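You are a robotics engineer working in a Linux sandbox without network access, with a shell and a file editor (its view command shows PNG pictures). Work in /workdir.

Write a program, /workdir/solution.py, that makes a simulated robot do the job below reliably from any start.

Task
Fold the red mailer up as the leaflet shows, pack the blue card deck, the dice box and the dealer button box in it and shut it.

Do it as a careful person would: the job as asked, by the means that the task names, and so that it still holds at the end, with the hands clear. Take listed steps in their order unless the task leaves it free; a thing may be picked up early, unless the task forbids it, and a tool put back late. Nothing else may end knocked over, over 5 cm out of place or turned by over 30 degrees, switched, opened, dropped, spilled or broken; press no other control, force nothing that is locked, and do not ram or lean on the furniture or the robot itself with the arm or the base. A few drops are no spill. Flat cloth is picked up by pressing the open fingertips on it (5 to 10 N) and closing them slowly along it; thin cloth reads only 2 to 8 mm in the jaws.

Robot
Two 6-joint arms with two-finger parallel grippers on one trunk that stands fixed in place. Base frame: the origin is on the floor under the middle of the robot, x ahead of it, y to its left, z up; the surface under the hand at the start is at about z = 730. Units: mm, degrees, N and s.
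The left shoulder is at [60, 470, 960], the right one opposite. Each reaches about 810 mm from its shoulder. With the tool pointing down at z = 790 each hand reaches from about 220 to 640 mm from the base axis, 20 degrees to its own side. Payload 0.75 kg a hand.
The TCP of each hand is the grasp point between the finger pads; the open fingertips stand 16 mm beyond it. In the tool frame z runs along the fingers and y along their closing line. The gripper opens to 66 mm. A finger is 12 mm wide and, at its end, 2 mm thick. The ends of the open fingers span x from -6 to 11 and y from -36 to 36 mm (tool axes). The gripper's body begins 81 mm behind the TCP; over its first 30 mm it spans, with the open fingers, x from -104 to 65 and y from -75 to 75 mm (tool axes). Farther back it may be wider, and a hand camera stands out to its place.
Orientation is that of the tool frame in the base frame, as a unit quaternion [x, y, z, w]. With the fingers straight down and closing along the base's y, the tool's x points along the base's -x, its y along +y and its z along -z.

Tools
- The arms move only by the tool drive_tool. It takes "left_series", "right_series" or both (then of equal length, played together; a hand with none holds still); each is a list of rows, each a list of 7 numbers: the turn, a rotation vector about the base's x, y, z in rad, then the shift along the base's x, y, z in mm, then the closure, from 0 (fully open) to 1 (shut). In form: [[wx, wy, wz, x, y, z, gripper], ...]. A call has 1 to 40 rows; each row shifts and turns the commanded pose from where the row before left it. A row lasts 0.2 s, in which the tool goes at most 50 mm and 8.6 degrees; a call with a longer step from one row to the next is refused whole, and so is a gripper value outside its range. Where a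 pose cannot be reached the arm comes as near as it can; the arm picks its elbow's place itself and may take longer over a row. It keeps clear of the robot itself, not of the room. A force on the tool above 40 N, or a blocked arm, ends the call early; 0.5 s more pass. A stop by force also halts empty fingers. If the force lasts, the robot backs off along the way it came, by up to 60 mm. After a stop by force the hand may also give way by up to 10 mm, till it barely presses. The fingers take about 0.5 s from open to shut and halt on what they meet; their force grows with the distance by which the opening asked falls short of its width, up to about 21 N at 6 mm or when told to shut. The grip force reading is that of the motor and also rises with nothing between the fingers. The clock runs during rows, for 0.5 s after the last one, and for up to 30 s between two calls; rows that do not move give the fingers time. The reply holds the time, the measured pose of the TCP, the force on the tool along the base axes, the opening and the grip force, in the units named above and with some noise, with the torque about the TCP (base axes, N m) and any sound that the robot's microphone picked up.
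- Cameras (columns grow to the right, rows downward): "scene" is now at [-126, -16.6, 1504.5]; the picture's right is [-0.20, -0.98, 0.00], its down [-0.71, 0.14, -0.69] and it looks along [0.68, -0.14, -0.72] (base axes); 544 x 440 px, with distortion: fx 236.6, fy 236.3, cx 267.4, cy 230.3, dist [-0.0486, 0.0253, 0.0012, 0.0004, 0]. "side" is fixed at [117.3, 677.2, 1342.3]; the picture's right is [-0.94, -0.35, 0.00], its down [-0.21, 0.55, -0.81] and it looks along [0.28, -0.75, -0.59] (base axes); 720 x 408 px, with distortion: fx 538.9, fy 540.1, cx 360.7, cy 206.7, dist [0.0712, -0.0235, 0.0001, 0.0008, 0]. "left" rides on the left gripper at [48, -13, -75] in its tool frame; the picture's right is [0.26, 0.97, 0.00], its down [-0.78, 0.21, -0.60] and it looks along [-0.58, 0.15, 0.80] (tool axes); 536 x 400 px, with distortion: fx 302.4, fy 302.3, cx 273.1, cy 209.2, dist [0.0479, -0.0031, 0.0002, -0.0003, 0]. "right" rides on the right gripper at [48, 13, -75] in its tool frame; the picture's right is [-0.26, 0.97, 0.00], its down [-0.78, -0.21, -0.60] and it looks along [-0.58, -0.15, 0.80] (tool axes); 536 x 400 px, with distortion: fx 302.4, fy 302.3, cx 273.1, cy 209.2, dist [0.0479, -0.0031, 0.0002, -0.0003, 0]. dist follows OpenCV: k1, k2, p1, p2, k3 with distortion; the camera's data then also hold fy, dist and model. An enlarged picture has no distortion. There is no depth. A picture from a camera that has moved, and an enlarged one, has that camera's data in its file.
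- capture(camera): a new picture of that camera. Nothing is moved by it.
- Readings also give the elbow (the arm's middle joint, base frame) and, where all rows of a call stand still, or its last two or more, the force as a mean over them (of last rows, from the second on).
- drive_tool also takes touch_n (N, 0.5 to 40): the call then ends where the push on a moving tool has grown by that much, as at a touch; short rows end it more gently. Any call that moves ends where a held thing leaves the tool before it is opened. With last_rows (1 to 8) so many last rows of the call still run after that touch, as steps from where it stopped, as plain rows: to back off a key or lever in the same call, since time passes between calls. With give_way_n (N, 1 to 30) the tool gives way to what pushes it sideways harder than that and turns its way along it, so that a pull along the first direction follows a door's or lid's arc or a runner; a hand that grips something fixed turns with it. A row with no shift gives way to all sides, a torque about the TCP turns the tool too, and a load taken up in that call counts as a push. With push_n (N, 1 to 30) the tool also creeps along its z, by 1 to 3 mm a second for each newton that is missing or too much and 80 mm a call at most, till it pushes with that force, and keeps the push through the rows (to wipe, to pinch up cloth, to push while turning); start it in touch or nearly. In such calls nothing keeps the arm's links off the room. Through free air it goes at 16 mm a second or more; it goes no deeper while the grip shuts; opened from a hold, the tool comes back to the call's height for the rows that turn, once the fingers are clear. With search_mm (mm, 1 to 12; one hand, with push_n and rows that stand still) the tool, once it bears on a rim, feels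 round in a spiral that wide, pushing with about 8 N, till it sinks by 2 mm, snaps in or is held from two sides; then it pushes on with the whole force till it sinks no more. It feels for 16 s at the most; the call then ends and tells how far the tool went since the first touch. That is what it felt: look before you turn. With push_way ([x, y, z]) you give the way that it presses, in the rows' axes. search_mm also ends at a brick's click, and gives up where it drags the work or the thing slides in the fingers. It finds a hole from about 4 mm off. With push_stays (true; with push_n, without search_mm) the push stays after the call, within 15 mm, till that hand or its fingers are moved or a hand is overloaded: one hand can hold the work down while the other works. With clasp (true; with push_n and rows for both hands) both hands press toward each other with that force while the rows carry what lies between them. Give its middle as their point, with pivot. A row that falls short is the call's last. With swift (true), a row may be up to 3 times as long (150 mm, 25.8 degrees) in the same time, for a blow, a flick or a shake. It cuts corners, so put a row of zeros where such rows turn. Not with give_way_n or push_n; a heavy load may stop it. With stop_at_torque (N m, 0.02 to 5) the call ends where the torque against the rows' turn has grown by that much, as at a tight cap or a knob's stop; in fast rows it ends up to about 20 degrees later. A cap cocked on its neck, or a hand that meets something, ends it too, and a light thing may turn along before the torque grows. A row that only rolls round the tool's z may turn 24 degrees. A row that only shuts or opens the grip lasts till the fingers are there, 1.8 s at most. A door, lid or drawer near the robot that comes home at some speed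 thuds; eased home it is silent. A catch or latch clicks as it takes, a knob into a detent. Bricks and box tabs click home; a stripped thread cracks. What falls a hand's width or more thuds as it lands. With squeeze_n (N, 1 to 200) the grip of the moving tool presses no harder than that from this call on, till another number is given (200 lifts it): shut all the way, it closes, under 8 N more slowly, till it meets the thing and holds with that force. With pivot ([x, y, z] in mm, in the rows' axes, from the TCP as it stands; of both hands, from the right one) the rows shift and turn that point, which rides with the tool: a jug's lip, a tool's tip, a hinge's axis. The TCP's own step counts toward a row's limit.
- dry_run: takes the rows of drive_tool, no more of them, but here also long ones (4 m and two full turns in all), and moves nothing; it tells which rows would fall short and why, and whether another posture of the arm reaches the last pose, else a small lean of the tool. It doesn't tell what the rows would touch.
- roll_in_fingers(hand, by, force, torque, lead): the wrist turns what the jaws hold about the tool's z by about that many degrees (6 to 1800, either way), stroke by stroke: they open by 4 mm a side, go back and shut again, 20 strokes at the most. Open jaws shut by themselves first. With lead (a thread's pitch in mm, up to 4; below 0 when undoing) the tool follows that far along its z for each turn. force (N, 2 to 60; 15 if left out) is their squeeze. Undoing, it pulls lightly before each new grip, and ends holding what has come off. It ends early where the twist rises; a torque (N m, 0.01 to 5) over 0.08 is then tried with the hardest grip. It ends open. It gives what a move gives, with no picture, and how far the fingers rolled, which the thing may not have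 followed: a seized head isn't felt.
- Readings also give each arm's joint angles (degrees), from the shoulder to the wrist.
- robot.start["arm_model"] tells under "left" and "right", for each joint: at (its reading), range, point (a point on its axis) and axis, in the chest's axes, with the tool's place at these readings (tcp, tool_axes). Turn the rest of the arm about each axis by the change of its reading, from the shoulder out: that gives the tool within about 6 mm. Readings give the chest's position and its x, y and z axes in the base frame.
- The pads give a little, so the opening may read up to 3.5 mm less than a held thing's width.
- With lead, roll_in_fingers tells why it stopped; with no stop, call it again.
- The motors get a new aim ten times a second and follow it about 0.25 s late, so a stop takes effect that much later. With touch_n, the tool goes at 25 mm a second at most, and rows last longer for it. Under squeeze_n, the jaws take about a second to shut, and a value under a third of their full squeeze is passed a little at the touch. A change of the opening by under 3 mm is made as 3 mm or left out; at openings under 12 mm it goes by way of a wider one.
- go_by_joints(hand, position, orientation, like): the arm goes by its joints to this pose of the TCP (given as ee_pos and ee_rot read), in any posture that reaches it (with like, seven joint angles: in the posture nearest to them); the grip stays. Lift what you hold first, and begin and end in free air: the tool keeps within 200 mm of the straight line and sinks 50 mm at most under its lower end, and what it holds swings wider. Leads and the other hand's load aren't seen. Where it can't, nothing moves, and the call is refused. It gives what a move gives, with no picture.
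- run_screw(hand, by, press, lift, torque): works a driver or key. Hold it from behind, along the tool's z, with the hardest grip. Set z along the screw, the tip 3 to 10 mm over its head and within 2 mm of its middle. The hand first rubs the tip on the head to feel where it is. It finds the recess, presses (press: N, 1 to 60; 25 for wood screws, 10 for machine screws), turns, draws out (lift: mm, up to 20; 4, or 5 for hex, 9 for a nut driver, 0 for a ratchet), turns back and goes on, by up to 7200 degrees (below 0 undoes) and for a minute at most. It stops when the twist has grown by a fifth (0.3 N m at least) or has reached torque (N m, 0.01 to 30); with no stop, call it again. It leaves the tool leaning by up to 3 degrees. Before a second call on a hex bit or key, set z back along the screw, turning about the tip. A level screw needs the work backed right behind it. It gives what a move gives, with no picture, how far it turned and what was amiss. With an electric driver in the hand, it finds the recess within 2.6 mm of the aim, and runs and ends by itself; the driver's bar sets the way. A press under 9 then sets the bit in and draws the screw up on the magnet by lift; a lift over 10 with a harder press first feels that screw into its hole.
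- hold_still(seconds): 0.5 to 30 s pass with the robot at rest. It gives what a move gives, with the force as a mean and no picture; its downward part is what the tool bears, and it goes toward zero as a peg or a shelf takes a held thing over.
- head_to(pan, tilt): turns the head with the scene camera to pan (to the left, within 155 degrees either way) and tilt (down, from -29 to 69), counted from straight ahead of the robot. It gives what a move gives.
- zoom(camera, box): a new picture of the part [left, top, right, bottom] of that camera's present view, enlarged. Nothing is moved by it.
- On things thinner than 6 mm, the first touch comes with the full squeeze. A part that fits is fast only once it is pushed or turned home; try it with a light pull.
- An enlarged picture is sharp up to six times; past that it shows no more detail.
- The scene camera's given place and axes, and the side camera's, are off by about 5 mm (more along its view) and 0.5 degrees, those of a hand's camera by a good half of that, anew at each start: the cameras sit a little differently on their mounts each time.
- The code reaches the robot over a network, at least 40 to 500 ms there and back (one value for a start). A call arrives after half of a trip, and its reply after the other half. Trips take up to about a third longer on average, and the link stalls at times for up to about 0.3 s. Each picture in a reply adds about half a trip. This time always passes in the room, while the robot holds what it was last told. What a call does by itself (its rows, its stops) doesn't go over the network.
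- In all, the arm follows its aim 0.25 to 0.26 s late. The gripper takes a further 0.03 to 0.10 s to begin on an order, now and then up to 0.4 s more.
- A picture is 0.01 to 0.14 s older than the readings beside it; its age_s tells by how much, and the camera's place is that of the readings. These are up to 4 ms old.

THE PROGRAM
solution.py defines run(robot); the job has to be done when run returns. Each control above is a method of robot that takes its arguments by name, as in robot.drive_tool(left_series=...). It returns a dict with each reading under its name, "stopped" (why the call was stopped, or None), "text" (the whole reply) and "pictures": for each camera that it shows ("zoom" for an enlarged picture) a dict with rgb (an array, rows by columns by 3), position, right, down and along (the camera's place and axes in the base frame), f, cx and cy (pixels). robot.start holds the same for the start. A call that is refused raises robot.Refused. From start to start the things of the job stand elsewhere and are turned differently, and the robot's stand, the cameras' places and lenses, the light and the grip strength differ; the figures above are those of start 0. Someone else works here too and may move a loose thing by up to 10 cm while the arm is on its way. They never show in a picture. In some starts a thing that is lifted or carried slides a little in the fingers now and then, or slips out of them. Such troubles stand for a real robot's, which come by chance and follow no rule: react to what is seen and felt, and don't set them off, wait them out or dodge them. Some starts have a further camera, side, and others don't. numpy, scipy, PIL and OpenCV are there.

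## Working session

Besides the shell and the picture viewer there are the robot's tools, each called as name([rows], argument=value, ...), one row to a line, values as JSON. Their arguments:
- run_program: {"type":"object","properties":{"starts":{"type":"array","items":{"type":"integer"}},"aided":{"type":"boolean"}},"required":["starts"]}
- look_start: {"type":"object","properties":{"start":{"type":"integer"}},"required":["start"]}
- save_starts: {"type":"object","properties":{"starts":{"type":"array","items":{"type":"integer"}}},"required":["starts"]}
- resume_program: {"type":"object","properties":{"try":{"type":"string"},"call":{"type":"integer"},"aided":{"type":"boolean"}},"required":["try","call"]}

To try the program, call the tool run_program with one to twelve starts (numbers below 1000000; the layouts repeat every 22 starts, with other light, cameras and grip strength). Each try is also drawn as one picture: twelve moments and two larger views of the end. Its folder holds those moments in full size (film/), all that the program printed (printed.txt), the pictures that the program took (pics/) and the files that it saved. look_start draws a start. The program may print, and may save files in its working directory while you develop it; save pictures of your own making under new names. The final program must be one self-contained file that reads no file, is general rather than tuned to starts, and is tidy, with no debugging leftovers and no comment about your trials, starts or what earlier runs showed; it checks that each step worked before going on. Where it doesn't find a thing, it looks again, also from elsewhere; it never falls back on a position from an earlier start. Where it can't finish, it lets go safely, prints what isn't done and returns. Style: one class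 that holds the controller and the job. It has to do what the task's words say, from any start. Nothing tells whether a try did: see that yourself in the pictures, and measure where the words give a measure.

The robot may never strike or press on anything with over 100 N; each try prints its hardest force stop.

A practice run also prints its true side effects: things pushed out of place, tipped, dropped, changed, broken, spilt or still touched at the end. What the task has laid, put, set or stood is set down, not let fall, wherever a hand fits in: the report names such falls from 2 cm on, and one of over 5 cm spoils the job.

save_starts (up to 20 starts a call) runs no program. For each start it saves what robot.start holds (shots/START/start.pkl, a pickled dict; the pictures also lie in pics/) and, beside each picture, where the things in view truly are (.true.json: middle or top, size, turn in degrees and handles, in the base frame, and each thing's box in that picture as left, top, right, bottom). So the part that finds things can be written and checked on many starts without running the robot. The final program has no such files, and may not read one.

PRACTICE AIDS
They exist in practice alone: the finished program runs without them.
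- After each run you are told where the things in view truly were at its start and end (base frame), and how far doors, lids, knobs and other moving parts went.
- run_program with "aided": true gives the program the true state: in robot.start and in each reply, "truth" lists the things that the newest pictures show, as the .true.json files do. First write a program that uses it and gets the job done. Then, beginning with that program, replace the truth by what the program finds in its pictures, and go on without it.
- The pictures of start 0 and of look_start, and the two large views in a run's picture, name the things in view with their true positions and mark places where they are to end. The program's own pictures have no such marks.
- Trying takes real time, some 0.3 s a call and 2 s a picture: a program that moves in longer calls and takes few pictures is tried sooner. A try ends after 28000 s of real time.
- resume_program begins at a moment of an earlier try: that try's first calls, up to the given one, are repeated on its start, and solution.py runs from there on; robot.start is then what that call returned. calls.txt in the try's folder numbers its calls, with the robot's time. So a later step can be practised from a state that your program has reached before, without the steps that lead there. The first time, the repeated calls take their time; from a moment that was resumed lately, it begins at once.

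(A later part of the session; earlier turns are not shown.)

```bash
cd /workdir; cat core.py
```

```text
import pickle
import numpy as np
import cv2
from scipy.ndimage import map_coordinates
from scipy.optimize import least_squares
from scipy.spatial.transform import Rotation as Rot
np.set_printoptions(precision=1, suppress=True, linewidth=200)

SIDE = {'left': 1, 'right': -1}
UPPER, UPPER_BEND, FORE, HAND = np.hypot(300, 60), np.arctan2(60, 300), 300.0, 199.75
PLAY = np.radians([0.29, 0.63, 0.38, 0.12, 0.12, 0.27])
SAG = np.radians([0, 0.21, 0.15, 1.1, 0.3, 0])
GIVE = 1 / np.array([100.0, 265, 300, 100, 80, 20])
TABLE = 730.0


def unit(v):
    v = np.asarray(v, float)
    return v / np.linalg.norm(v)


def rot_z(a):
    c, s = np.cos(a), np.sin(a)
    return np.array([[c, -s, 0], [s, c, 0], [0, 0, 1]])


def rot_y(a):
    c, s = np.cos(a), np.sin(a)
    return np.array([[c, 0, s], [0, 1, 0], [-s, 0, c]])


def rot_x(a):
    c, s = np.cos(a), np.sin(a)
    return np.array([[1, 0, 0], [0, c, -s], [0, s, c]])


def turn(vec):
    return cv2.Rodrigues(np.asarray(vec, float))[0]


def turn_of(R):
    return Rot.from_matrix(R).as_rotvec()


def frame(z, y):
    z = unit(z)
    y = unit(np.asarray(y, float) - z * np.dot(y, z))
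    return np.column_stack([np.cross(y, z), y, z])


def chain(hand, q):
    s = -SIDE[hand]
    a = rot_z(s * q[0])
    f = a @ rot_y(q[1] + q[2])
    g = f @ rot_z(s * q[3])
    R = g @ rot_y(q[4]) @ rot_z(s * q[5])
    b = np.array([60.0, -470.0 * s, 960.0])
    e = b + (a @ rot_y(q[1] + UPPER_BEND))[:, 2] * UPPER
    w = e + f[:, 2] * FORE
    axes = np.array([[0, 0, s], a[:, 1], a[:, 1], s * f[:, 2], g[:, 1], s * R[:, 2]])
    return w + R[:, 2] * HAND, R, np.array([b, b, e, w, w, w]), axes


def forward(hand, q):
    return chain(hand, q)[:2]


def weight_torque(hand, q):
    p, R, at, axes = chain(hand, q)
    torque = np.zeros(6)
    for centre, mass, n in (((at[1] + at[2]) / 2, 0.9, 2), ((at[2] + at[3]) / 2, 0.7, 3), (p + R @ [-15, 0, -110], 0.7, 6)):
        arm = centre - at[:n]
        torque[:n] += (axes[:n, 0] * arm[:, 1] - axes[:n, 1] * arm[:, 0]) * mass * 9.81e-3
    return torque


def inverse(hand, p, R, near=None):
    s = -SIDE[hand]
    w = p - R[:, 2] * HAND - [60.0, -470.0 * s, 960.0]
    heading, out = np.arctan2(w[1], w[0]), np.hypot(w[0], w[1])
    bend = np.arccos(np.clip((w @ w - UPPER ** 2 - FORE ** 2) / (2 * UPPER * FORE), -1, 1))
    lean = np.arctan2(out, w[2]) - np.arctan2(FORE * np.sin(bend), UPPER + FORE * np.cos(bend))
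    M = (rot_z(heading) @ rot_y(lean + bend)).T @ R
    q = np.array([s * heading, lean - UPPER_BEND, bend + UPPER_BEND, s * np.arctan2(M[1, 2], M[0, 2]),
                  np.arccos(np.clip(M[2, 2], -1, 1)), s * np.arctan2(M[2, 1], -M[2, 0])])
    if near is None:
        return q
    other = q * [1, 1, 1, 1, -1, 1] - np.pi * np.sign(q) * [0, 0, 0, 1, 0, 1]
    return min((q, other), key=lambda x: np.abs(x - near).sum())


def blank_panels():
    """name: (parent, point on the crease, crease axis, outline), all in the flat blank's axes."""
    def both(half):
        return half + [(u, -v) for u, v in half[::-1]]
    panels = {
        'floor': (None, (0, 0), (0, 1), both([(-59, 98), (59, 98)])),
        'front': ('floor', (-59, 0), (0, 1), both([(-126, 95), (-59, 95)])),
        'back': ('floor', (59, 0), (0, -1), both([(59, 95), (127, 95)])),
        'lid': ('back', (127, 0), (0, -1), both([(127, 87), (241.5, 87)])),
        'tuck': ('lid', (241.5, 0), (0, -1), both([(241.5, 82.5), (283, 82.5), (293, 80), (300.5, 72.5), (303, 62.5)]))}
    ear = [(61.5, 95), (62.5, 146), (67, 151), (109, 151), (123.5, 126), (124, 95)]
    for hand, s in SIDE.items():
        for name, parent, crease, outline in (
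                ('front ear', 'front', 95, [(-u, v) for u, v in ear]),
                ('back ear', 'back', 95, ear),
                ('wing', 'lid', 87, [(128.5, 87), (131, 98), (137, 110), (146, 122.5), (161, 135.5), (177.5, 145), (212.5, 145), (234, 87)]),
                ('outer', 'floor', 98, [(-60, 98), (-60, 166), (60, 166), (60, 98)]),
                ('top', hand + ' outer', 166, [(-56, 166), (-56, 173), (56, 173), (56, 166)]),
                ('inner', hand + ' top', 173, [(-56, 173), (-53.3, 239.7), (53.3, 239.7), (56, 173)])):
            panels[hand + ' ' + name] = (parent, (0, s * crease), (s, 0), [(u, s * v) for u, v in outline])
    return panels


PANELS = blank_panels()


def fold(angles):
    """Each panel's turn and shift in the box's axes, for crease angles in degrees."""
    placed = {}
    for name, (parent, point, axis, _) in PANELS.items():
        R0, p0 = placed[parent] if parent else (np.eye(3), np.array([0, 0, 1.5]))
        R = turn(np.radians(angles.get(name, 0)) * np.array([*axis, 0.0]))
        point = np.array([*point, 0.0])
        placed[name] = R0 @ R, p0 + R0 @ (point - R @ point)
    return placed


class Core:
    def __init__(self, robot):
        self.robot = robot
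        self.now = robot.start
        self.log = []
        self.offset = {h: np.zeros(6) for h in SIDE}
        self.flex = {h: np.zeros(6) for h in SIDE}
        self.shift = {h: np.zeros(3) for h in SIDE}
        self.press = {h: np.zeros(3) for h in SIDE}
        self.way = {h: np.zeros(6) for h in SIDE}
        self.grip = {h: 1 - self.now[h + '_gripper_width'] / 66 for h in SIDE}
        self.command, self.aim, self.wish = {}, {}, {}
        for h in SIDE:
            self.resync(h)

    def joints(self, hand):
        return np.radians(np.delete(self.now[hand + '_joint angles'], 2))

    def true_joints(self, hand, q):
        return q + self.offset[hand] - self.flex[hand] * weight_torque(hand, q)

    def pose(self, hand):
        p, R = forward(hand, self.true_joints(hand, self.joints(hand)))
        return p + self.shift[hand], R

    def resync(self, hand, sagging=True):
        q = self.joints(hand)
        self.command[hand] = forward(hand, q + sagging * SAG * weight_torque(hand, q))
        self.aim[hand], self.wish[hand] = self.pose(hand), q
        self.way[hand] = np.zeros(6)

    def steps(self, hand, path, speed, spin):
        p, R = self.aim[hand]
        g, f = self.grip[hand], self.press[hand]
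        out = []
        for p1, R1, g1, f1 in path:
            g1 = g if g1 is None else g1
            f1 = np.array([0.0, 0.0, -f1]) if np.isscalar(f1) else np.asarray(f1, float)
            q, q1 = inverse(hand, p, R), inverse(hand, p1, R1)
            w = turn_of(R1 @ R.T)
            wide = np.degrees(np.linalg.norm(w)) > 35 or abs(q1[5] - q[5]) > np.pi
            swing = np.degrees(max(np.linalg.norm(w), wide * abs(q1[5] - q[5]) * 1.2))
            n = int(np.ceil(max(np.linalg.norm(p1 - p) / speed, swing / spin, np.linalg.norm(f1 - f) / 5, 1)))
            for k in np.arange(1, n + 1) / n:
                out.append((p + (p1 - p) * k, forward(hand, q + (q1 - q) * k)[1] if wide else turn(w * k) @ R, g1, f + (f1 - f) * k))
            p, R, g, f = p1, R1, g1, f1
        return out

    def rows(self, hand, steps):
        rows = []
        for p, R, g, f in steps:
            q = inverse(hand, p - self.shift[hand], R)
            load = weight_torque(hand, q)
            _, _, at, axes = chain(hand, q)
            push = np.cross(axes, p + R[:, 2] * 16 - at) @ f / 1000
            q = q - self.offset[hand] + self.flex[hand] * load
            self.way[hand] = np.clip(self.way[hand] + (q - self.wish[hand]) / np.radians(0.1), -1, 1)
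            cp, cR = forward(hand, q + SAG * load + PLAY * self.way[hand] + GIVE * push)
            self.press[hand] = f
            w, d = turn_of(cR @ self.command[hand][1].T), cp - self.command[hand][0]
            w, d = w / max(1, np.linalg.norm(w) / 0.149), d / max(1, np.linalg.norm(d) / 49.5)
            rows.append([float(x) for x in (*w, *d, np.clip(g, 0, 1))])
            self.command[hand] = self.command[hand][0] + d, turn(w) @ self.command[hand][1]
            self.wish[hand], self.aim[hand], self.grip[hand] = q, (p, R), g
        return rows

    def move(self, speed=25, spin=6, free=False, rest=0, left=None, right=None, **options):
        steps = {h: self.steps(h, path, speed, spin) for h, path in (('left', left), ('right', right)) if path}
        n = max(len(s) for s in steps.values()) + rest
        for i in range(0, n, 40):
            series = {h + '_series': self.rows(h, (s + s[-1:] * n)[i:min(n, i + 40)]) for h, s in steps.items()}
            self.now = self.robot.drive_tool(**series, **options)
            self.log.append(('move', series, {h: (self.aim[h], self.command[h], self.press[h], self.way[h], self.wish[h], self.grip[h]) for h in SIDE}, {k: v for k, v in self.now.items() if k != 'pictures'}))
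            extra = [l for l in self.now['text'].split('\n') if l.strip() and not l.startswith(('clock', 'left_', 'right_', 'chest', 'head pan', 'stops so far')) and 'joints allow' not in l]
            if extra:
                print('  !!', extra)
            if self.now['stopped'] or 'out of reach' in self.now['text']:
                for h in steps:
                    self.resync(h, 'now the measured' not in self.now['text'])
                return False
        if free:
            for h in steps:
                self.learn(h)
        return True

    def learn(self, hand):
        q = self.joints(hand)
        miss = np.clip(q - self.wish[hand], -0.02, 0.02)
        qc = inverse(hand, *self.command[hand], q)
        self.command[hand] = forward(hand, qc + miss * np.abs(self.way[hand]))
        self.wish[hand] = self.wish[hand] + miss

    def goto(self, tol=3.0, tries=2, **kw):
        ok = self.move(free=True, **kw)
        for _ in range(tries):
            off = {h: [(*self.aim[h], None, 0)] for h in SIDE if kw.get(h) and np.linalg.norm(self.pose(h)[0] - self.aim[h][0]) > tol}
            if not ok or not off:
                break
            ok = self.move(free=True, rest=1, **off)
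        return ok
```

```bash
cd /workdir; cat dev.py; cat mk.py
```

```text
SHORT={'left back ear':'LBE','left front ear':'LFE','right back ear':'RBE','right front ear':'RFE','left outer wall':'LO','left wall top':'LT','left inner wall':'LI','right outer wall':'RO','right wall top':'RT','right inner wall':'RI','back wall':'B','front wall':'F','lid':'LID','tuck flap':'TK','left lid wing':'LW','right lid wing':'RW'}
class Dev(Core):
    def state(s,ignore=(),**k):
        if (type(s.robot).__name__=='Mock'): s.robot.set(s,{a.replace('_',' '):b for a,b in k.items()},ignore)
    def truth_box(s,c=None):
        if (type(s.robot).__name__=='Mock'):
            if c: s.c=np.array([*c,TABLE]); s.M=np.eye(3)
            return
        t=[t for t in s.now['truth'] if t['name']=='red mailer'][0]
        s.c=np.array([*t['centre'][:2],TABLE]); s.M=rot_z(np.radians(t['yaw']+90))
    def cal0(s):
        s.offset={'left':np.radians([-0.52,-0.57,0.76,1.56,-0.71,0.23]),'right':np.radians([0.89,-0.01,0.54,-2.2,-1.59,-1.43])}
        s.flex={'left':np.radians([0,.04,-.11,-.29,-.26,.33]),'right':np.radians([0,-.03,-.08,-.08,-.19,0])}
        s.shift={'left':np.array([-1.3,2.35,-1.95]),'right':np.array([-2.9,0,-.5])}
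        for h in SIDE: s.resync(h)
        if STATE and type(s.robot).__name__!='Mock':
            for h,e in pickle.loads(STATE).items():
                s.aim[h],s.command[h]=e[:2]
                if len(e)>2: s.press[h],s.way[h],s.wish[h],s.grip[h]=e[2:]
    def at(s,uvw,z,y,g=1,tip=(0,0,16),f=0):
        R=s.M@frame(z,y); return s.c+s.M@np.asarray(uvw,float)-R@np.asarray(tip,float),R,g,(f if np.isscalar(f) else s.M@np.asarray(f,float))
    def spot(s,panel,angles,pt):
        R,p=fold(angles)[panel]; return R@np.asarray(pt,float)+p
    def on(s,panel,angles,pt,z,y,g=1,tip=(0,0,16),f=0):
        R,p=fold(angles)[panel]; return s.at(R@np.asarray(pt,float)+p,R@np.asarray(z,float),R@np.asarray(y,float),g,tip,f)
    def st(s,tag='',h=None,tip=(0,0,16),r=None):
        if (type(s.robot).__name__=='Mock'): return s.robot.report(tag)
        r=r or s.now; T=r['truth']; m=[t for t in T if t['name']=='red mailer']
        a={SHORT[t['name'][11:]]:round(t['now'],1) for t in T if t['name'][11:] in SHORT}
        o=f"{tag:10s} t={s.now['clock']:.0f} "
        if m: o+=f"box {m[0]['centre']} {m[0]['yaw']+90:.0f} tilt {m[0]['tilt']} "
        for k in ([h] if isinstance(h,str) else h or []):
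            p,R=s.pose(k); o+=f"{k[0]}:{s.M.T@(p+R@np.array(tip,float)-s.c)} F{s.M.T@np.array(s.now[k+'_wrist_force'])} w{s.now[k+'_gripper_width']:.0f} "
        print(o,' '.join(f'{k}={v}' for k,v in sorted(a.items()) if v), '')
    def shot(s,cam='scene',uvw=(0,0,40),size=220):
        if (type(s.robot).__name__=='Mock'): return
        if cam in SIDE:
            r=s.robot.capture(camera=cam)
        else:
            if not hasattr(s,'cams'): s.cams={}
            if cam not in s.cams: s.cams[cam]=s.robot.capture(camera=cam)['pictures'][cam]
            p=s.cams[cam]; d=s.c+s.M@np.array(uvw,float)-p['position']; k=p['f']/(d@p['along'])
            x=p['cx']+k*d@p['right']; y=p['cy']+k*d@p['down']; w=k*size; hh=w*p['rgb'].shape[0]/p['rgb'].shape[1]
            r=s.robot.zoom(camera=cam,box=[float(x-w),float(y-hh),float(x+w),float(y+hh)])
        s.log.append(('pic',cam,list(r['pictures'].values())[0],r.get('truth'),{k:v for k,v in s.now.items() if k not in('pictures','truth')}))
        if 'truth' in r: s.now=dict(s.now,truth=r['truth'])
        return r
    def save(s):
        if not (type(s.robot).__name__=='Mock'): pickle.dump(s.log,open('log.pkl','wb'))
def lean(tilt,az):
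    t,a=np.radians([tilt,az]); return np.array([np.sin(t)*np.cos(a),np.sin(t)*np.sin(a),-np.cos(t)])
def level(tilt,az):
    a=np.radians(az); return lean(tilt,az),(-np.sin(a),np.cos(a),0)

def hold(s,h,uv,f=15,o=None,high=100):
    o=o or (lean(14,-80*SIDE[h]),(-SIDE[h],0,0)); A=lambda w,f=0:s.at((*uv,w),*o,g=1,f=f)
    s.goto(**{h:[A(high)]}); s.goto(**{h:[A(15)]})
    s.move(**{h:[A(4),A(3,f)]},speed=5); s.st('hold',h)
def edge_lift(s,h,panel,pt,out,steps,tilt=8,push=10,down=3,ysign=1,angles={},hinge=None,high=40,follow=0,gap=7,g=0,yaw=0,speed=2.5,mix=None):
    hinge=hinge or panel; out=np.array([*out,0.]); t=np.radians(tilt)
    z=-out*np.sin(t)-[0,0,np.cos(t)]; y=-out*ysign; tip=(0,-33*(1-g)*ysign if g<1 else 2*ysign,16); e=np.array([*pt,0.])
    z=turn(out*np.radians(yaw))@z
    A=lambda p,f=0,T=np.eye(3):s.at(p,T@z,T@y,g,tip,f); up=np.array([0,0,1.])
    s.goto(**{h:[A(e+out*gap+up*high)]}); s.goto(**{h:[A(e+out*gap+up*8)]},tol=1.2)
    gap-=1
    s.move(**{h:[A(e+out*gap+up*.5),A(e+out*gap+up*.5,down),A(e+up*.5,down),A(e-out+up*.5,-out*push-up*down)]},speed=2.5,rest=1); s.st('in',h,tip)
    a0=0
    for a1 in steps:
        path=[]
        for a in np.linspace(a0,a1,4)[1:]:
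            R,p=fold({**angles,**(mix(a) if mix else {hinge:a})})[panel]; T=turn(turn_of(R)*follow); path.append(A(R@(e-out-up)+p,-R@out*push,T))
        s.move(**{h:path},speed=speed); s.st(f'lift{a1}',h,tip); a0=a1
    q=R@(e+out*4)+p
    s.move(**{h:[A(q,0,T),A([*(e+out*7)[:2],q[2]],0,T)]},speed=6); s.st('rel',h,tip)
def drag(s,pts,c1,h1,f=10,speed=8,tilt=10):
    """pts: {hand:(u,v)}"""
    c0=s.c.copy(); h0=np.arctan2(s.M[1,0],s.M[0,0]); h1=np.radians(h1); c1=np.array([*c1,TABLE])
    def P(h,t,w,f=0):
        R=frame(lean(tilt,-90*SIDE[h]),(0,1,0)); p=c0+(c1-c0)*t**2+rot_z(h0+(h1-h0)*t)@[*pts[h],w]
        return p-R[:,2]*16,R,1,f
    s.goto(**{h:[P(h,0,100)] for h in pts}); s.goto(**{h:[P(h,0,15)] for h in pts})
    s.move(**{h:[P(h,0,4),P(h,0,3,f)] for h in pts},speed=5); s.st('press',list(pts))
    n=int(max(np.linalg.norm(P(h,1,0)[0]-P(h,0,0)[0]) for h in pts)*1.15/speed)+2
    s.move(**{h:[P(h,t,3,f) for t in np.arange(1,n+1)/n] for h in pts},speed=50); s.truth_box(); 
    if type(s.robot).__name__=='Mock': cc,MM=c1,rot_z(h1)
    s.st('dragged',list(pts))
    s.move(**{h:[P(h,1,4),P(h,1,60)] for h in pts},speed=15)
    if type(s.robot).__name__=='Mock': s.c,s.M=cc,MM
def chain_angles(back,s,rest={}):
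    """natural lid/tuck angles with a push at s mm beyond the lid hinge"""
    el=lambda a:min(a,.42*a+6.5); inv=lambda e,r:max(e+r,(e-6.5)/.42)
    a={'back':back,'lid':0,'tuck':0}
    for _ in range(4):
        F=el(back)*190/(s+68*np.cos(np.radians(a['lid']+(a['tuck'] if s>114.5 else 0)))) if s>0 else 0
        a['lid']=inv(max(F*s,0)/174,rest.get('lid',0)); a['tuck']=inv(max(F*(s-114.5),0)/165,rest.get('tuck',0))
    return a
def push_path(s,h,keys,side,v=0,ysign=1,g=0,flat=False):
    """keys: (panel,angles,u,tilt,fn,ft); side=+1 hand on +u side"""
    out=[]
    for panel,ang,u,tilt,fn,ft in keys:
        R,p=fold(ang)[panel]; z=lean(tilt,90+90*side)
        y=(0,ysign,0) if flat else -np.cross(z,[0,1,0])*side*ysign
        tip=(0,0,16) if flat else (0,-33*(1-g)*ysign,16)
        out.append(s.at(R@[u,v,-1.5]+p,z,y,g,tip,R@np.array([-side*ft,0,fn])))
    return out
def M(a,k=22): return k*min(a,12)
def sweep(s,h,segs,side,v,ysign=1,flat=False,holder=None,speed=6):
    """segs: list of (g,[keys]); holder=(hand,uv,o,f)"""
    bias=getattr(s,'bias',0)
    for g,keys in segs:
        path=push_path(s,h,keys,side,v,ysign,g,flat); ns=[s.M@fold(k[1])[k[0]][0][:,2] for k in keys]
        mv={h:[(p+n*bias,R,g,f) for (p,R,g,f),n in zip(path,ns)]}
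        if holder:
            H,uv,o,f=holder; fx=(s.M.T@path[-1][3])[0]*.7; mv[H]=[s.at((*uv,3),*o,g=1,f=(-fx,0,-f))]
        s.move(speed=speed,rest=1,**mv)
        tip=np.array((0,0,16) if flat else (0,-33*(1-g)*ysign,16)); p,R=s.pose(h); e=path[-1][0]+path[-1][1]@tip-p-R@tip
        bias=s.bias=float(np.clip(bias+.7*e@ns[-1],-15,25))
        s.st('%.0f b%.0f'%(max(keys[-1][1].values()),bias),h,tip)
        if holder and type(s.robot).__name__!='Mock':
            p,R=s.pose(H); print('      holder',s.M.T@(p+R[:,2]*16-s.c),s.M.T@np.array(s.now[H+'_wrist_force']))
def angles_now(s,default):
    a=dict(default)
    if type(s.robot).__name__=='Mock': return a
    K={'B':'back','F':'front','LID':'lid','TK':'tuck','LBE':'left back ear','LFE':'left front ear','RBE':'right back ear','RFE':'right front ear','LW':'left wing','RW':'right wing','LO':'left outer','LT':'left top','LI':'left inner','RO':'right outer','RT':'right top','RI':'right inner'}
    for t in s.now['truth']:
        if t['name'][11:] in SHORT: a[K[SHORT[t['name'][11:]]]]=t['now']
    return a
def floor_hold(s,h,f=22,v=34,u=0,tilt=24):
    sg=SIDE[h]; o=(lean(tilt,-90*sg),(-sg,0,0)); A=lambda w,f=0,dv=0:s.at((u,sg*(v-dv),w),*o,g=1,f=f)
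    s.goto(**{h:[A(120)]}); s.goto(**{h:[A(60),A(15)]}); s.move(**{h:[A(4),A(3,f)]},speed=5); s.st('hold',h)
    return lambda: s.move(**{h:[A(4),A(120),s.at((u,sg*200,170),lean(10,-90*sg),o[1],1)]},speed=20)
def ear(s,h,wall,ang,top=168):
    sg=SIDE[h]; e=1 if wall=='back' else -1; name=f'{h} {wall} ear'; e0=ang.get(name,0); path=[]
    K=np.array([(-25,20,-90,0),(10,42,-90,0),(35,42,-90,0),(70,32,-95,30),(110,26,-125,70),(160,27,-152,90)] if e<0 else [(0,46,-90,0),(50,42,-88,0),(90,24,-85,25),(120,17,-40,55),(160,25,-25,75)],float)
    for a in np.linspace(e0-6,top-6,10):
        t,az,b=[np.interp(a,K[:,0],K[:,i]) for i in(1,2,3)]; b=np.radians(b); w=ang[wall]; w=np.interp(a,[e0,30,90,160],[w,max(w,78),max(w,78),70])
        path.append(s.at(s.spot(name,{**ang,wall:w,name:a},(e*(59+22),sg*(95+43),0)),lean(t,az*sg),(-sg*np.sin(b),np.cos(b),0),1))
    R=path[0][1]; c=s.spot(name,ang,(e*109,sg*151,0)); p=s.c+s.M@[c[0]+e*28,sg*138,24]-R[:,2]*16
    s.goto(**{h:[s.at((-10,sg*190,110),lean(25,-90*sg),(0,1,0)),(p-R[:,2]*60,R,1,0)]}); s.goto(**{h:[(p,R,1,0)]},tol=5); s.st('behind',h)
    s.move(**{h:path[:4]},speed=10); s.st('ear 1',h); s.move(**{h:path[4:]},speed=9,rest=1); s.st('ear',h)
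    p,R,g,f=path[-1]; n=s.M@[-e*10,0,0]
    s.move(**{h:[(p+n-R[:,2]*15,R,1,0),(p+n+[0,0,90],R,1,0)]},speed=15); s.st('ear up')
def roll(s,h,u=-5):
    sg=SIDE[h]
    def T(v,w,tilt,g=0,finger=1,f=0,back=0): # finger=+1 outer/lower, -1 inner/upper
        z=rot_x(-sg*np.radians(tilt))@lean(back,0); y=rot_x(-sg*np.radians(tilt))@[0,1,0]
        return s.at((u,sg*v,w),z,y,g,(0,sg*finger*33*(1-g),16),f)
    def on(o,k,r):
        p=s.spot(h+' inner',{h+' outer':o,h+' top':k*.4,h+' inner':k*.6},(0,sg*(173+r),-2.5)); return sg*p[1],p[2]
    tip=lambda finger,g=0:(0,sg*finger*33*(1-g),16)
    s.move(**{h:[T(262,60,10),T(257,40,50)]}); s.goto(**{h:[T(252,9,52)]}); s.move(**{h:[T(218,7,52)]},speed=6); s.st('under',h,tip(1))
    s.move(**{h:[T(*on(o,k,45),t) for o,k,t in((5,18,55),(20,25,58),(40,25,58),(60,25,58),(80,28,58),(90,35,58))]},speed=14); s.st('up',h,tip(1))
    s.move(**{h:[T(*on(o,k,45),t) for o,k,t in((70,25,58),(45,18,58))]+[T(225,85,60),T(255,80,62),T(225,100,62,0,-1)]},speed=20); s.st('off',h,tip(-1))
    s.move(**{h:[T(*on(o,k,48),t,0,-1) for o,k,t in((40,15,62),(55,22,62),(72,28,62),(90,35,60))]},speed=12); s.st('up2',h,tip(-1))
    def K(k,t,back):
        v,w=on(90,k,48); return T(v,w,t,max(0,1-(101-v)/np.cos(np.radians(t))/66),-1,back=back)
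    for seg in(((45,54,0),(55,48,0),(65,42,0),(75,35,2)),((85,28,4),(95,22,6),(105,17,8),(115,12,10)),((125,8,10),(135,5,10),(145,2,10)),((155,0,10),(165,0,10))):
        path=[K(*a) for a in seg]; s.move(**{h:path},speed=6); s.st(f'knee{seg[-1][0]}',h,tip(-1,path[-1][2]))
    s.move(**{h:[T(94.5,22,0,1,-1,back=10)]},speed=4,rest=3); s.st('pinch',h)
    s.move(**{h:[T(94.5,21,0,1,-1,12,back=10)]},speed=4,rest=3); s.st('press',h)
    s.shot('scene',uvw=(0,sg*60,40),size=170)
def hzoom(s,h,uvw,size):
    if type(s.robot).__name__=='Mock': return
    p=s.robot.capture(camera=h)['pictures'][h]; tp,tR=s.pose(h); R0=Rot.from_quat(s.now[h+'_ee_rot']).as_matrix()
    d=R0@tR.T@(s.c+s.M@np.array(uvw,float)-tp)+s.now[h+'_ee_pos']-p['position']; k=p['f']/(d@p['along'])
    x=p['cx']+k*d@p['right']; y=p['cy']+k*d@p['down']; w=k*size
    s.robot.zoom(camera=h,box=[float(max(x-w,0)),float(max(y-w*.75,0)),float(min(x+w,536)),float(min(y+w*.75,400))])
class Wall:
    def __init__(w,s,h,u=-11): w.s,w.h,w.sg,w.u=s,h,SIDE[h],u
    def T(W,v,w,tilt,g=0,finger=1,f=0,back=0):
        sg=W.sg; z=rot_x(-sg*np.radians(tilt))@lean(back,0); y=rot_x(-sg*np.radians(tilt))@[0,1,0]
        return W.s.at((W.u,sg*v,w),z,y,g,(0,sg*finger*33*(1-g),16),f)
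    def on(W,o,k,r):
        t=np.interp(k,[0,35,70,120,150,180],[0,10,35,70,95,90]); h=W.h
        p=W.s.spot(h+' inner',{h+' outer':o,h+' top':t,h+' inner':k-t},(0,W.sg*(173+r),-2.5)); return W.sg*p[1],p[2]
    def K(W,k,r,t,back=16,ff=0):
        v,w=W.on(90,k,r); F=ff*130/(r+5)
        return W.T(v,w,t,max(0,1-(100.5-v)/np.cos(np.radians(t))/66),-1,(0,-W.sg*2*ff,-F*np.sin(np.radians(k))),back)
    def go(W,*path,tag=None,**k):
        s=W.s; ok=s.move(**{W.h:list(path)},**k); g=path[-1][2]
        if tag and type(s.robot).__name__=='Mock': s.st(tag)
        elif tag:
            a=angles_now(s,{}); p,R=s.pose(W.h); m=[t for t in s.now['truth'] if t['name']=='red mailer']
            print(tag,[a.get(W.h+' '+k) for k in('outer','top','inner')],'tip',s.M.T@(p+R@[0,-W.sg*s.now[W.h+'_gripper_width']/2,16]-s.c),'w',s.now[W.h+'_gripper_width'],'Fz',s.now[W.h+'_wrist_force'][2],m and (m[0]['centre'],m[0]['yaw']+90))
        return 'click' in s.now['text']
    def raise_(W):
        s,h,sg,T,on=W.s,W.h,W.sg,W.T,W.on
        edge_lift(s,h,h+' inner',(0,sg*240),(0,sg),(25,48),tilt=5,push=12,down=8,follow=.55,ysign=sg,mix=lambda a:{h+' top':a*.35,h+' inner':a*.65})
        W.go(s.at((0,sg*250,70),lean(0,0),(0,-1,0),0),s.at((0,sg*265,70),lean(0,0),(0,1,0),0),spin=8,tag='turned'); W.go(T(257,40,50)); s.goto(**{h:[T(252,9,52)]}); W.go(T(218,7,52),speed=6,tag='under')
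        W.go(*[T(*on(o,k,45),t) for o,k,t in((5,18,55),(20,25,58),(40,25,58),(60,25,58),(80,28,58),(90,35,58))],speed=14,tag='up')
        W.go(*[T(*on(o,k,45),t) for o,k,t in((70,25,58),(45,18,58))],T(225,85,60),T(255,80,62),T(225,100,62,0,-1),speed=20)
    def knee(W):
        T,on,K=W.T,W.on,W.K
        W.go(*[T(*on(o,k,r),t,0,-1) for o,k,r,t in((40,15,32,62),(55,20,29,62),(72,25,27,62),(90,30,25,60))],speed=12,tag='up2')
        W.go(K(45,27,54,0),K(60,29,47,1),K(75,32,38,3),K(90,35,28,7),K(105,39,19,12),K(118,42,11),speed=4,tag='k118')
        W.go(K(100,42,11),K(90,30,11),K(90,18,11),speed=4)
        W.go(K(105,19,10,ff=1),K(120,21,8,ff=1),K(135,24,4,ff=1),K(150,27,0,ff=1),speed=3,tag='k150')
    def shut(W):
        s,h,T=W.s,W.h,W.T; P=lambda v,w,g,f=0:T(v,w,-2,g,-1,f,16)
        W.go(T(74,44,0,.6,-1,0,16),P(62,30,.4),P(60,10,.38),speed=6,rest=1,tag='low')
        for i in range(3):
            W.go(P(94,11,1),rest=4,tag='close',squeeze_n=200)
            if s.now[h+'_gripper_width']<11: break
            W.go(P(78,10,.62),rest=1)
        for n in(12,15,17):
            W.go(P(85,12,.7),P(85,36,.7),speed=6,rest=1,squeeze_n=200,tag='regrip')
            W.go(P(94,36,1),rest=5,squeeze_n=16,tag='sq')
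            if W.go(P(94,33,1,n*1.7),P(94,22,1,n*1.7),speed=1.5,squeeze_n=n,tag='slide'): break
        W.go(P(94,24,1),P(83,24,.65),rest=1,squeeze_n=200,tag='open')
    def seat(W):
        s,h,T=W.s,W.h,W.T; P=lambda v,w,g,f=0:T(v,w,0,g,-1,f,16)
        W.go(P(83,88,.65),speed=12); s.goto(**{h:[P(92.5,88,1)]},tol=1.5)
        for f in(12,24): W.go(P(92.5,73,1),P(92.5,72,1,f),speed=4,rest=1,tag='top')
        W.go(P(92.5,75,1),P(92.5,88,1),speed=8,tag='off')
import sys,pickle,subprocess
state=None
if len(sys.argv)>2:
    run,call=sys.argv[2],int(sys.argv[3]); t=float([l for l in open(f'runs/{run}/calls.txt') if l.split()[0]==str(call)][0].split()[1]); st={}
    for l in pickle.load(open(f'runs/{run}/log.pkl','rb')):
        if l[0]=='move' and l[3]['clock']<=t+.11: st.update(l[2])
    state=pickle.dumps(st)
open('solution.py','w').write(open('core.py').read()+f'\nSTATE={state!r}\n'+open('dev.py').read()+open(sys.argv[1]+'.py').read())
subprocess.run('python mock.py | cut -c1-170',shell=True)
```

```bash
cd /workdir
cat e34.py; tail -5 runs/043_start0/calls.txt; cat mock.py; ls runs/043_start0 runs/043_start0/film; cat runs/043_start0/printed.txt | tail -50
```

```text
def run(robot):
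    s=Dev(robot); s.cal0(); s.truth_box((360,5)); MOCK=type(robot).__name__=='Mock'
    ang={'front':88,'back':91,'lid':-9,'tuck':8,'left front ear':85,'right front ear':90,'left back ear':82,'right back ear':90,'right outer':90,'right top':85,'right inner':95}
    R=Wall(s,'right'); L=Wall(s,'left')
    def Lid(v,g,f=0): return s.on('lid',{'back':91,'lid':-8},(182,v,0),(0,-1,0),(0,0,-1),g,f=f)
    if MOCK: s.move(left=[Lid(72,1)],right=[R.T(83,24,0,.65,-1,0,16)]); s.st('pre')
    s.state(ignore=('right back ear','right front ear','right outer','right top','right inner'),**ang)
    R.seat(); P=lambda v,w,g,f=0:R.T(v,w,0,g,-1,f,16)
    R.go(P(80,88,.55),P(80,22,.55),speed=12); R.go(P(95,22,1),rest=3); R.go(P(95,21,1,14),tag='holding')
    s.move(left=[Lid(72,1),Lid(72,.3)],rest=2); s.move(left=[Lid(190,.3),s.at((0,260,130),lean(10,-90),(0,1,0),0)]); s.st('let go'); s.state(ignore=[f'{a} {b}' for a in SIDE for b in('back ear','front ear','outer','top','inner')],**ang); s.truth_box()
    L.raise_(); L.knee(); L.shut(); L.seat()
    s.shot('scene',uvw=(0,0,40),size=190)
    s.save()
258 621.1 s drive_tool
259 623.8 s drive_tool
260 626.0 s drive_tool
261 626.4 s capture
262 626.9 s zoom
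"""Offline run of solution.py with an ideal robot: reports joint margins and clearances."""
import sys,pickle,importlib.util,itertools,numpy as np,cv2
from scipy.spatial import cKDTree
spec=importlib.util.spec_from_file_location('sol','solution.py'); S=importlib.util.module_from_spec(spec); spec.loader.exec_module(S)
def loft(secs,step=5):
    out=[]
    for a,b in zip(secs[:-1],secs[1:]):
        a,b=np.array(a,float),np.array(b,float)
        for t in np.linspace(0,1,int(abs(b[0]-a[0])/step)+2):
            z,x0,x1,y0,y1=a+(b-a)*t; xs=np.linspace(x0,x1,int((x1-x0)/step)+2); ys=np.linspace(y0,y1,int((y1-y0)/step)+2)
            out+=[(x,y,z) for x in xs for y in ys if t in(0,1) or x in(x0,x1) or y in(y0,y1)]
    return np.array(out)
FING=loft([(16,-5,7,0,2),(-42,-27,27,0,24),(-78,-22,22,0,24)],4)
PARTS={'rail':loft([(-78,-26,26,-75,75),(-97,-26,26,-75,75)],6),'d405':loft([(-88,-104,-62,-21,21),(-125,-100,-55,-21,21)],6),'wrist':loft([(-97,-55,22,-25,25),(-150,-30,22,-25,25),(-225,-25,25,-30,30)],8)}
CAM=loft([(-72,44,65,4,26),(-95,44,65,4,26)],6); PARTS['cam']=CAM
def cloud(g,h):
    o=33*(1-g); return dict(PARTS,cam=CAM*[1,-S.SIDE[h],1],fP=FING+[0,o,0],fM=FING*[1,-1,1]-[0,o,0])
MAPS={}
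for n,(_,_,_,o) in S.PANELS.items():
    m=np.ones((700,700),'u1'); cv2.fillPoly(m,[np.round(np.array(o)[:,::-1]+350).astype('i4')],0); MAPS[n]=cv2.distanceTransform(m,cv2.DIST_L2,5)
LIM=np.array([[-175,175],[-104,70],[2,178],[-175,175],[-105,126],[-175,175]])
class Mock:
    mock=True
    class Refused(Exception): pass
    def __init__(s,start=0):
        s.start=pickle.load(open(f'shots/{start}/start.pkl','rb')); s.q={h:np.radians(np.delete(s.start[h+'_joint angles'],2)) for h in S.SIDE}
        s.job=None; s.acc={}; s.angles=None; s.t=0; s.g={h:0 for h in S.SIDE}; s.aims={h:[] for h in S.SIDE}
        rows=S.Core.rows
        def spy(job,h,steps):
            s.job=job; s.aims[h]=steps; return rows(job,h,steps)
        S.Core.rows=spy; s.cur={h:S.forward(h,s.q[h]) for h in S.SIDE}
    def set(s,job,angles,ignore): s.angles=angles; s.ignore=ignore
    def note(s,k,v,lim):
        if v<lim: s.acc[k]=min(s.acc.get(k,1e9),v)
    def drive_tool(s,left_series=None,right_series=None,**k):
        ser={h:r for h,r in(('left',left_series),('right',right_series)) if r}; n=len(list(ser.values())[0]); s.t+=n*.2+1
        for i in range(n):
            for h in ser:
                p,R,g,f=s.aims[h][i]; s.cur[h]=p,R; s.g[h]=g
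                q=S.inverse(h,p,R,s.q[h]); d=np.degrees(q); s.note(h[0]+':jump',-np.abs(np.degrees(q-s.q[h])).max(),-25); s.q[h]=q
                s.note(h[0]+':q5',abs(d[4]),22); s.note(h[0]+':bend',d[2]-11.3,30)
                for j in range(6): s.note(f'{h[0]}:lim{j+1}',min(d[j]-LIM[j,0],LIM[j,1]-d[j]),8)
            W={h:{k:P@s.cur[h][1].T+s.cur[h][0] for k,P in cloud(s.g[h],h).items()} for h in S.SIDE}
            if np.linalg.norm(s.cur['left'][0]-s.cur['right'][0])<330:
                s.note('hands',cKDTree(np.vstack(list(W['left'].values()))[::2]).query(np.vstack(list(W['right'].values()))[::3],distance_upper_bound=50)[0].min(),40)
            for h in ser:
                for k,P in W[h].items():
                    s.note(f'{h[0]}:{k}-plate',np.hypot(np.maximum(P[:,0]-180,0),np.maximum(P[:,2]-835,0)).min(),12)
                    if k in PARTS: s.note(f'{h[0]}:{k}-table',P[:,2].min()-730,25)
                    else: s.note(f'{h[0]}:finger-table',P[P[:,2].argmin(),2]-730,-4)
                    if s.angles is not None and P[:,2].min()<1000:
                        L=(P-s.job.c)@s.job.M
                        for name,(R,p) in S.fold(s.angles).items():
                            if name in s.ignore or name=='floor' or (k not in PARTS and abs(R[2,2]-1)<1e-6 and p[2]<2): continue
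                            X=(L-p)@R; ij=np.clip(np.round(X[:,:2]+350).astype(int),0,699)
                            s.note(f'{h[0]}:{k}-{name}',np.hypot(MAPS[name][ij[:,0],ij[:,1]],X[:,2]).min()-1.5,7)
        return s.reply()
    def reply(s):
        r=dict(s.start,text='',stopped=None,clock=s.t)
        for h in S.SIDE:
            q=s.job.wish[h] if s.job else s.q[h]; r[h+'_joint angles']=list(np.insert(np.degrees(q),2,0)); r[h+'_gripper_width']=66*(1-s.g[h])
        return r
    def head_to(s,**k): return s.reply()
    def hold_still(s,**k): return s.reply()
    def report(s,tag):
        print(f'{tag:10s}',' '.join(h[0]+str(np.degrees(s.q[h]).round().astype(int).tolist()).replace(' ','') for h in S.SIDE),' '.join(f'{k}={v:.0f}' for k,v in s.acc.items())); s.acc={}
if __name__=='__main__': S.run(Mock(int(sys.argv[1]) if len(sys.argv)>1 else 0))
runs/043_start0:
calls.txt
film
film.png
log.pkl
pics
printed.txt
solution.py

runs/043_start0/film:
00_472s.png
01_499s.png
02_499s.png
03_526s.png
04_560s.png
05_560s.png
06_591s.png
07_591s.png
08_624s.png
09_626s.png
10_626s.png
11_627s.png
top [89.7, 80.6, 98.8] tip [-10.4 -91.5  67.4] w 0.0 Fz 8.1 ([361.0, 4.0, 732.0], 2.0)
top [89.7, 82.4, 97.9] tip [-11.3 -91.3  64.6] w 0.0 Fz 14.5 ([360.0, 3.0, 732.0], 2.0)
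off [89.6, 82.9, 96.4] tip [ -9.6 -90.2  86.1] w 0.0 Fz -5.3 ([358.0, 1.0, 732.0], 2.0)
holding [90.0, 83.4, 97.0] tip [ -8.1 -92.4  21.3] w 8.4 Fz 15.7 ([360.0, 6.0, 732.0], 1.0)
let go     t=526 box [360.0, 6.0, 731.0] 1 tilt 0  B=90.7 F=88.1 LI=-0.1 LID=-13.0 LW=0.1 RFE=89.6 RI=96.9 RO=90.0 RT=83.5 RW=-1.2 
in         t=544 box [360.0, 5.0, 731.0] 1 tilt 0 l:[ -2.8 239.2  -2. ] F[-6.3 13.1  2.9] w66  B=90.7 F=88.2 LBE=81.5 LFE=84.1 LI=-0.1 RFE=89.8 RI=96.9 RO=90.2 RT=83.5 
lift25     t=547 box [361.0, 4.0, 731.0] 1 tilt 0 l:[ -0.4 232.9  27.7] F[-5.9 15.   4.5] w66  B=90.7 F=88.2 LBE=81.5 LFE=84.1 LI=12.6 LT=12.5 RFE=89.8 RI=96.9 RO=90.3 RT=83.5 
lift48     t=550 box [361.0, 4.0, 731.0] 1 tilt 0 l:[ -0.2 219.6  47.4] F[-4.5 13.8  6.6] w66  B=90.7 F=88.2 LBE=81.5 LFE=84.1 LI=29.4 LT=15.7 RFE=89.8 RI=96.8 RO=90.3 RT=83.5 
rel        t=553 box [361.0, 4.0, 732.0] 1 tilt 0 l:[ -0.9 248.3  56.4] F[ 6.1 -8.3 -5.1] w66  B=90.7 F=88.2 LBE=81.5 LFE=84.1 LI=9.0 LT=0.8 RFE=89.8 RI=96.8 RO=90.3 RT=83.5 
turned [-0.0, 0.8, 9.0] tip [ -0.3 234.6  70.8] w 66.0 Fz -3.6 ([361.0, 4.0, 731.0], 1.0)
under [0.3, 4.0, 12.5] tip [ -9.  178.3  58.2] w 66.0 Fz 4.2 ([360.0, 4.0, 731.0], 1.0)
up [90.4, 12.0, 21.4] tip [-11.3  37.2 169.3] w 66.0 Fz 2.3 ([361.0, 4.0, 732.0], 1.0)
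up2 [90.4, 8.8, 17.0] tip [-9.7 86.5 99.5] w 66.0 Fz 5.4 ([361.0, 4.0, 731.0], 1.0)
k118 [90.3, 86.1, 24.9] tip [-9.4 52.8 57.4] w 47.7 Fz 4.5 ([361.0, 4.0, 731.0], 1.0)
  !! ['stopped in row 12 (left hand): the held thing left the tool; the commanded pose is now the measured one']
k150 [90.3, 99.8, 39.4] tip [-10.9  73.4  51.4] w 24.8 Fz 0.4 ([362.0, 3.0, 732.0], 1.0)
low [90.4, 99.7, 44.3] tip [-2.5 54.7 26.2] w 40.9 Fz 6.8 ([364.0, 0.0, 732.0], 0.0)
close [89.1, 88.9, 76.2] tip [-2.1 75.8 27.4] w 20.1 Fz -1.7 ([364.0, 0.0, 731.0], 1.0)
close [89.2, 80.4, 88.3] tip [-6.3 79.  23.8] w 18.0 Fz -3.3 ([363.0, 1.0, 731.0], 1.0)
close [90.1, 70.4, 103.8] tip [-5.3 82.5 23.3] w 13.3 Fz -1.6 ([364.0, 1.0, 731.0], 0.0)
regrip [89.5, 71.5, 102.8] tip [-7.6 81.8 46. ] w 20.1 Fz -6.1 ([364.0, 1.0, 732.0], 1.0)
sq [90.3, 68.7, 107.6] tip [-7.  85.4 47.7] w 9.9 Fz 1.1 ([364.0, 1.0, 732.0], 0.0)
  !! ['heard: click, click']
slide [90.0, 81.1, 99.2] tip [-6.3 86.3 28.3] w 9.3 Fz 12.1 ([365.0, 0.0, 731.0], 0.0)
open [89.6, 81.1, 98.2] tip [-6.8 79.  35. ] w 23.6 Fz -4.8 ([364.0, 2.0, 732.0], 1.0)
top [89.8, 83.8, 95.6] tip [-10.8  89.8  72. ] w 0.0 Fz 13.3 ([364.0, 2.0, 732.0], 1.0)
top [89.7, 94.8, 85.5] tip [-11.   90.   71.2] w 0.0 Fz 23.7 ([364.0, 2.0, 732.0], 1.0)
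off [89.6, 93.9, 85.5] tip [-11.3  91.4  87.3] w 0.0 Fz -5.2 ([363.0, 2.0, 732.0], 1.0)
```

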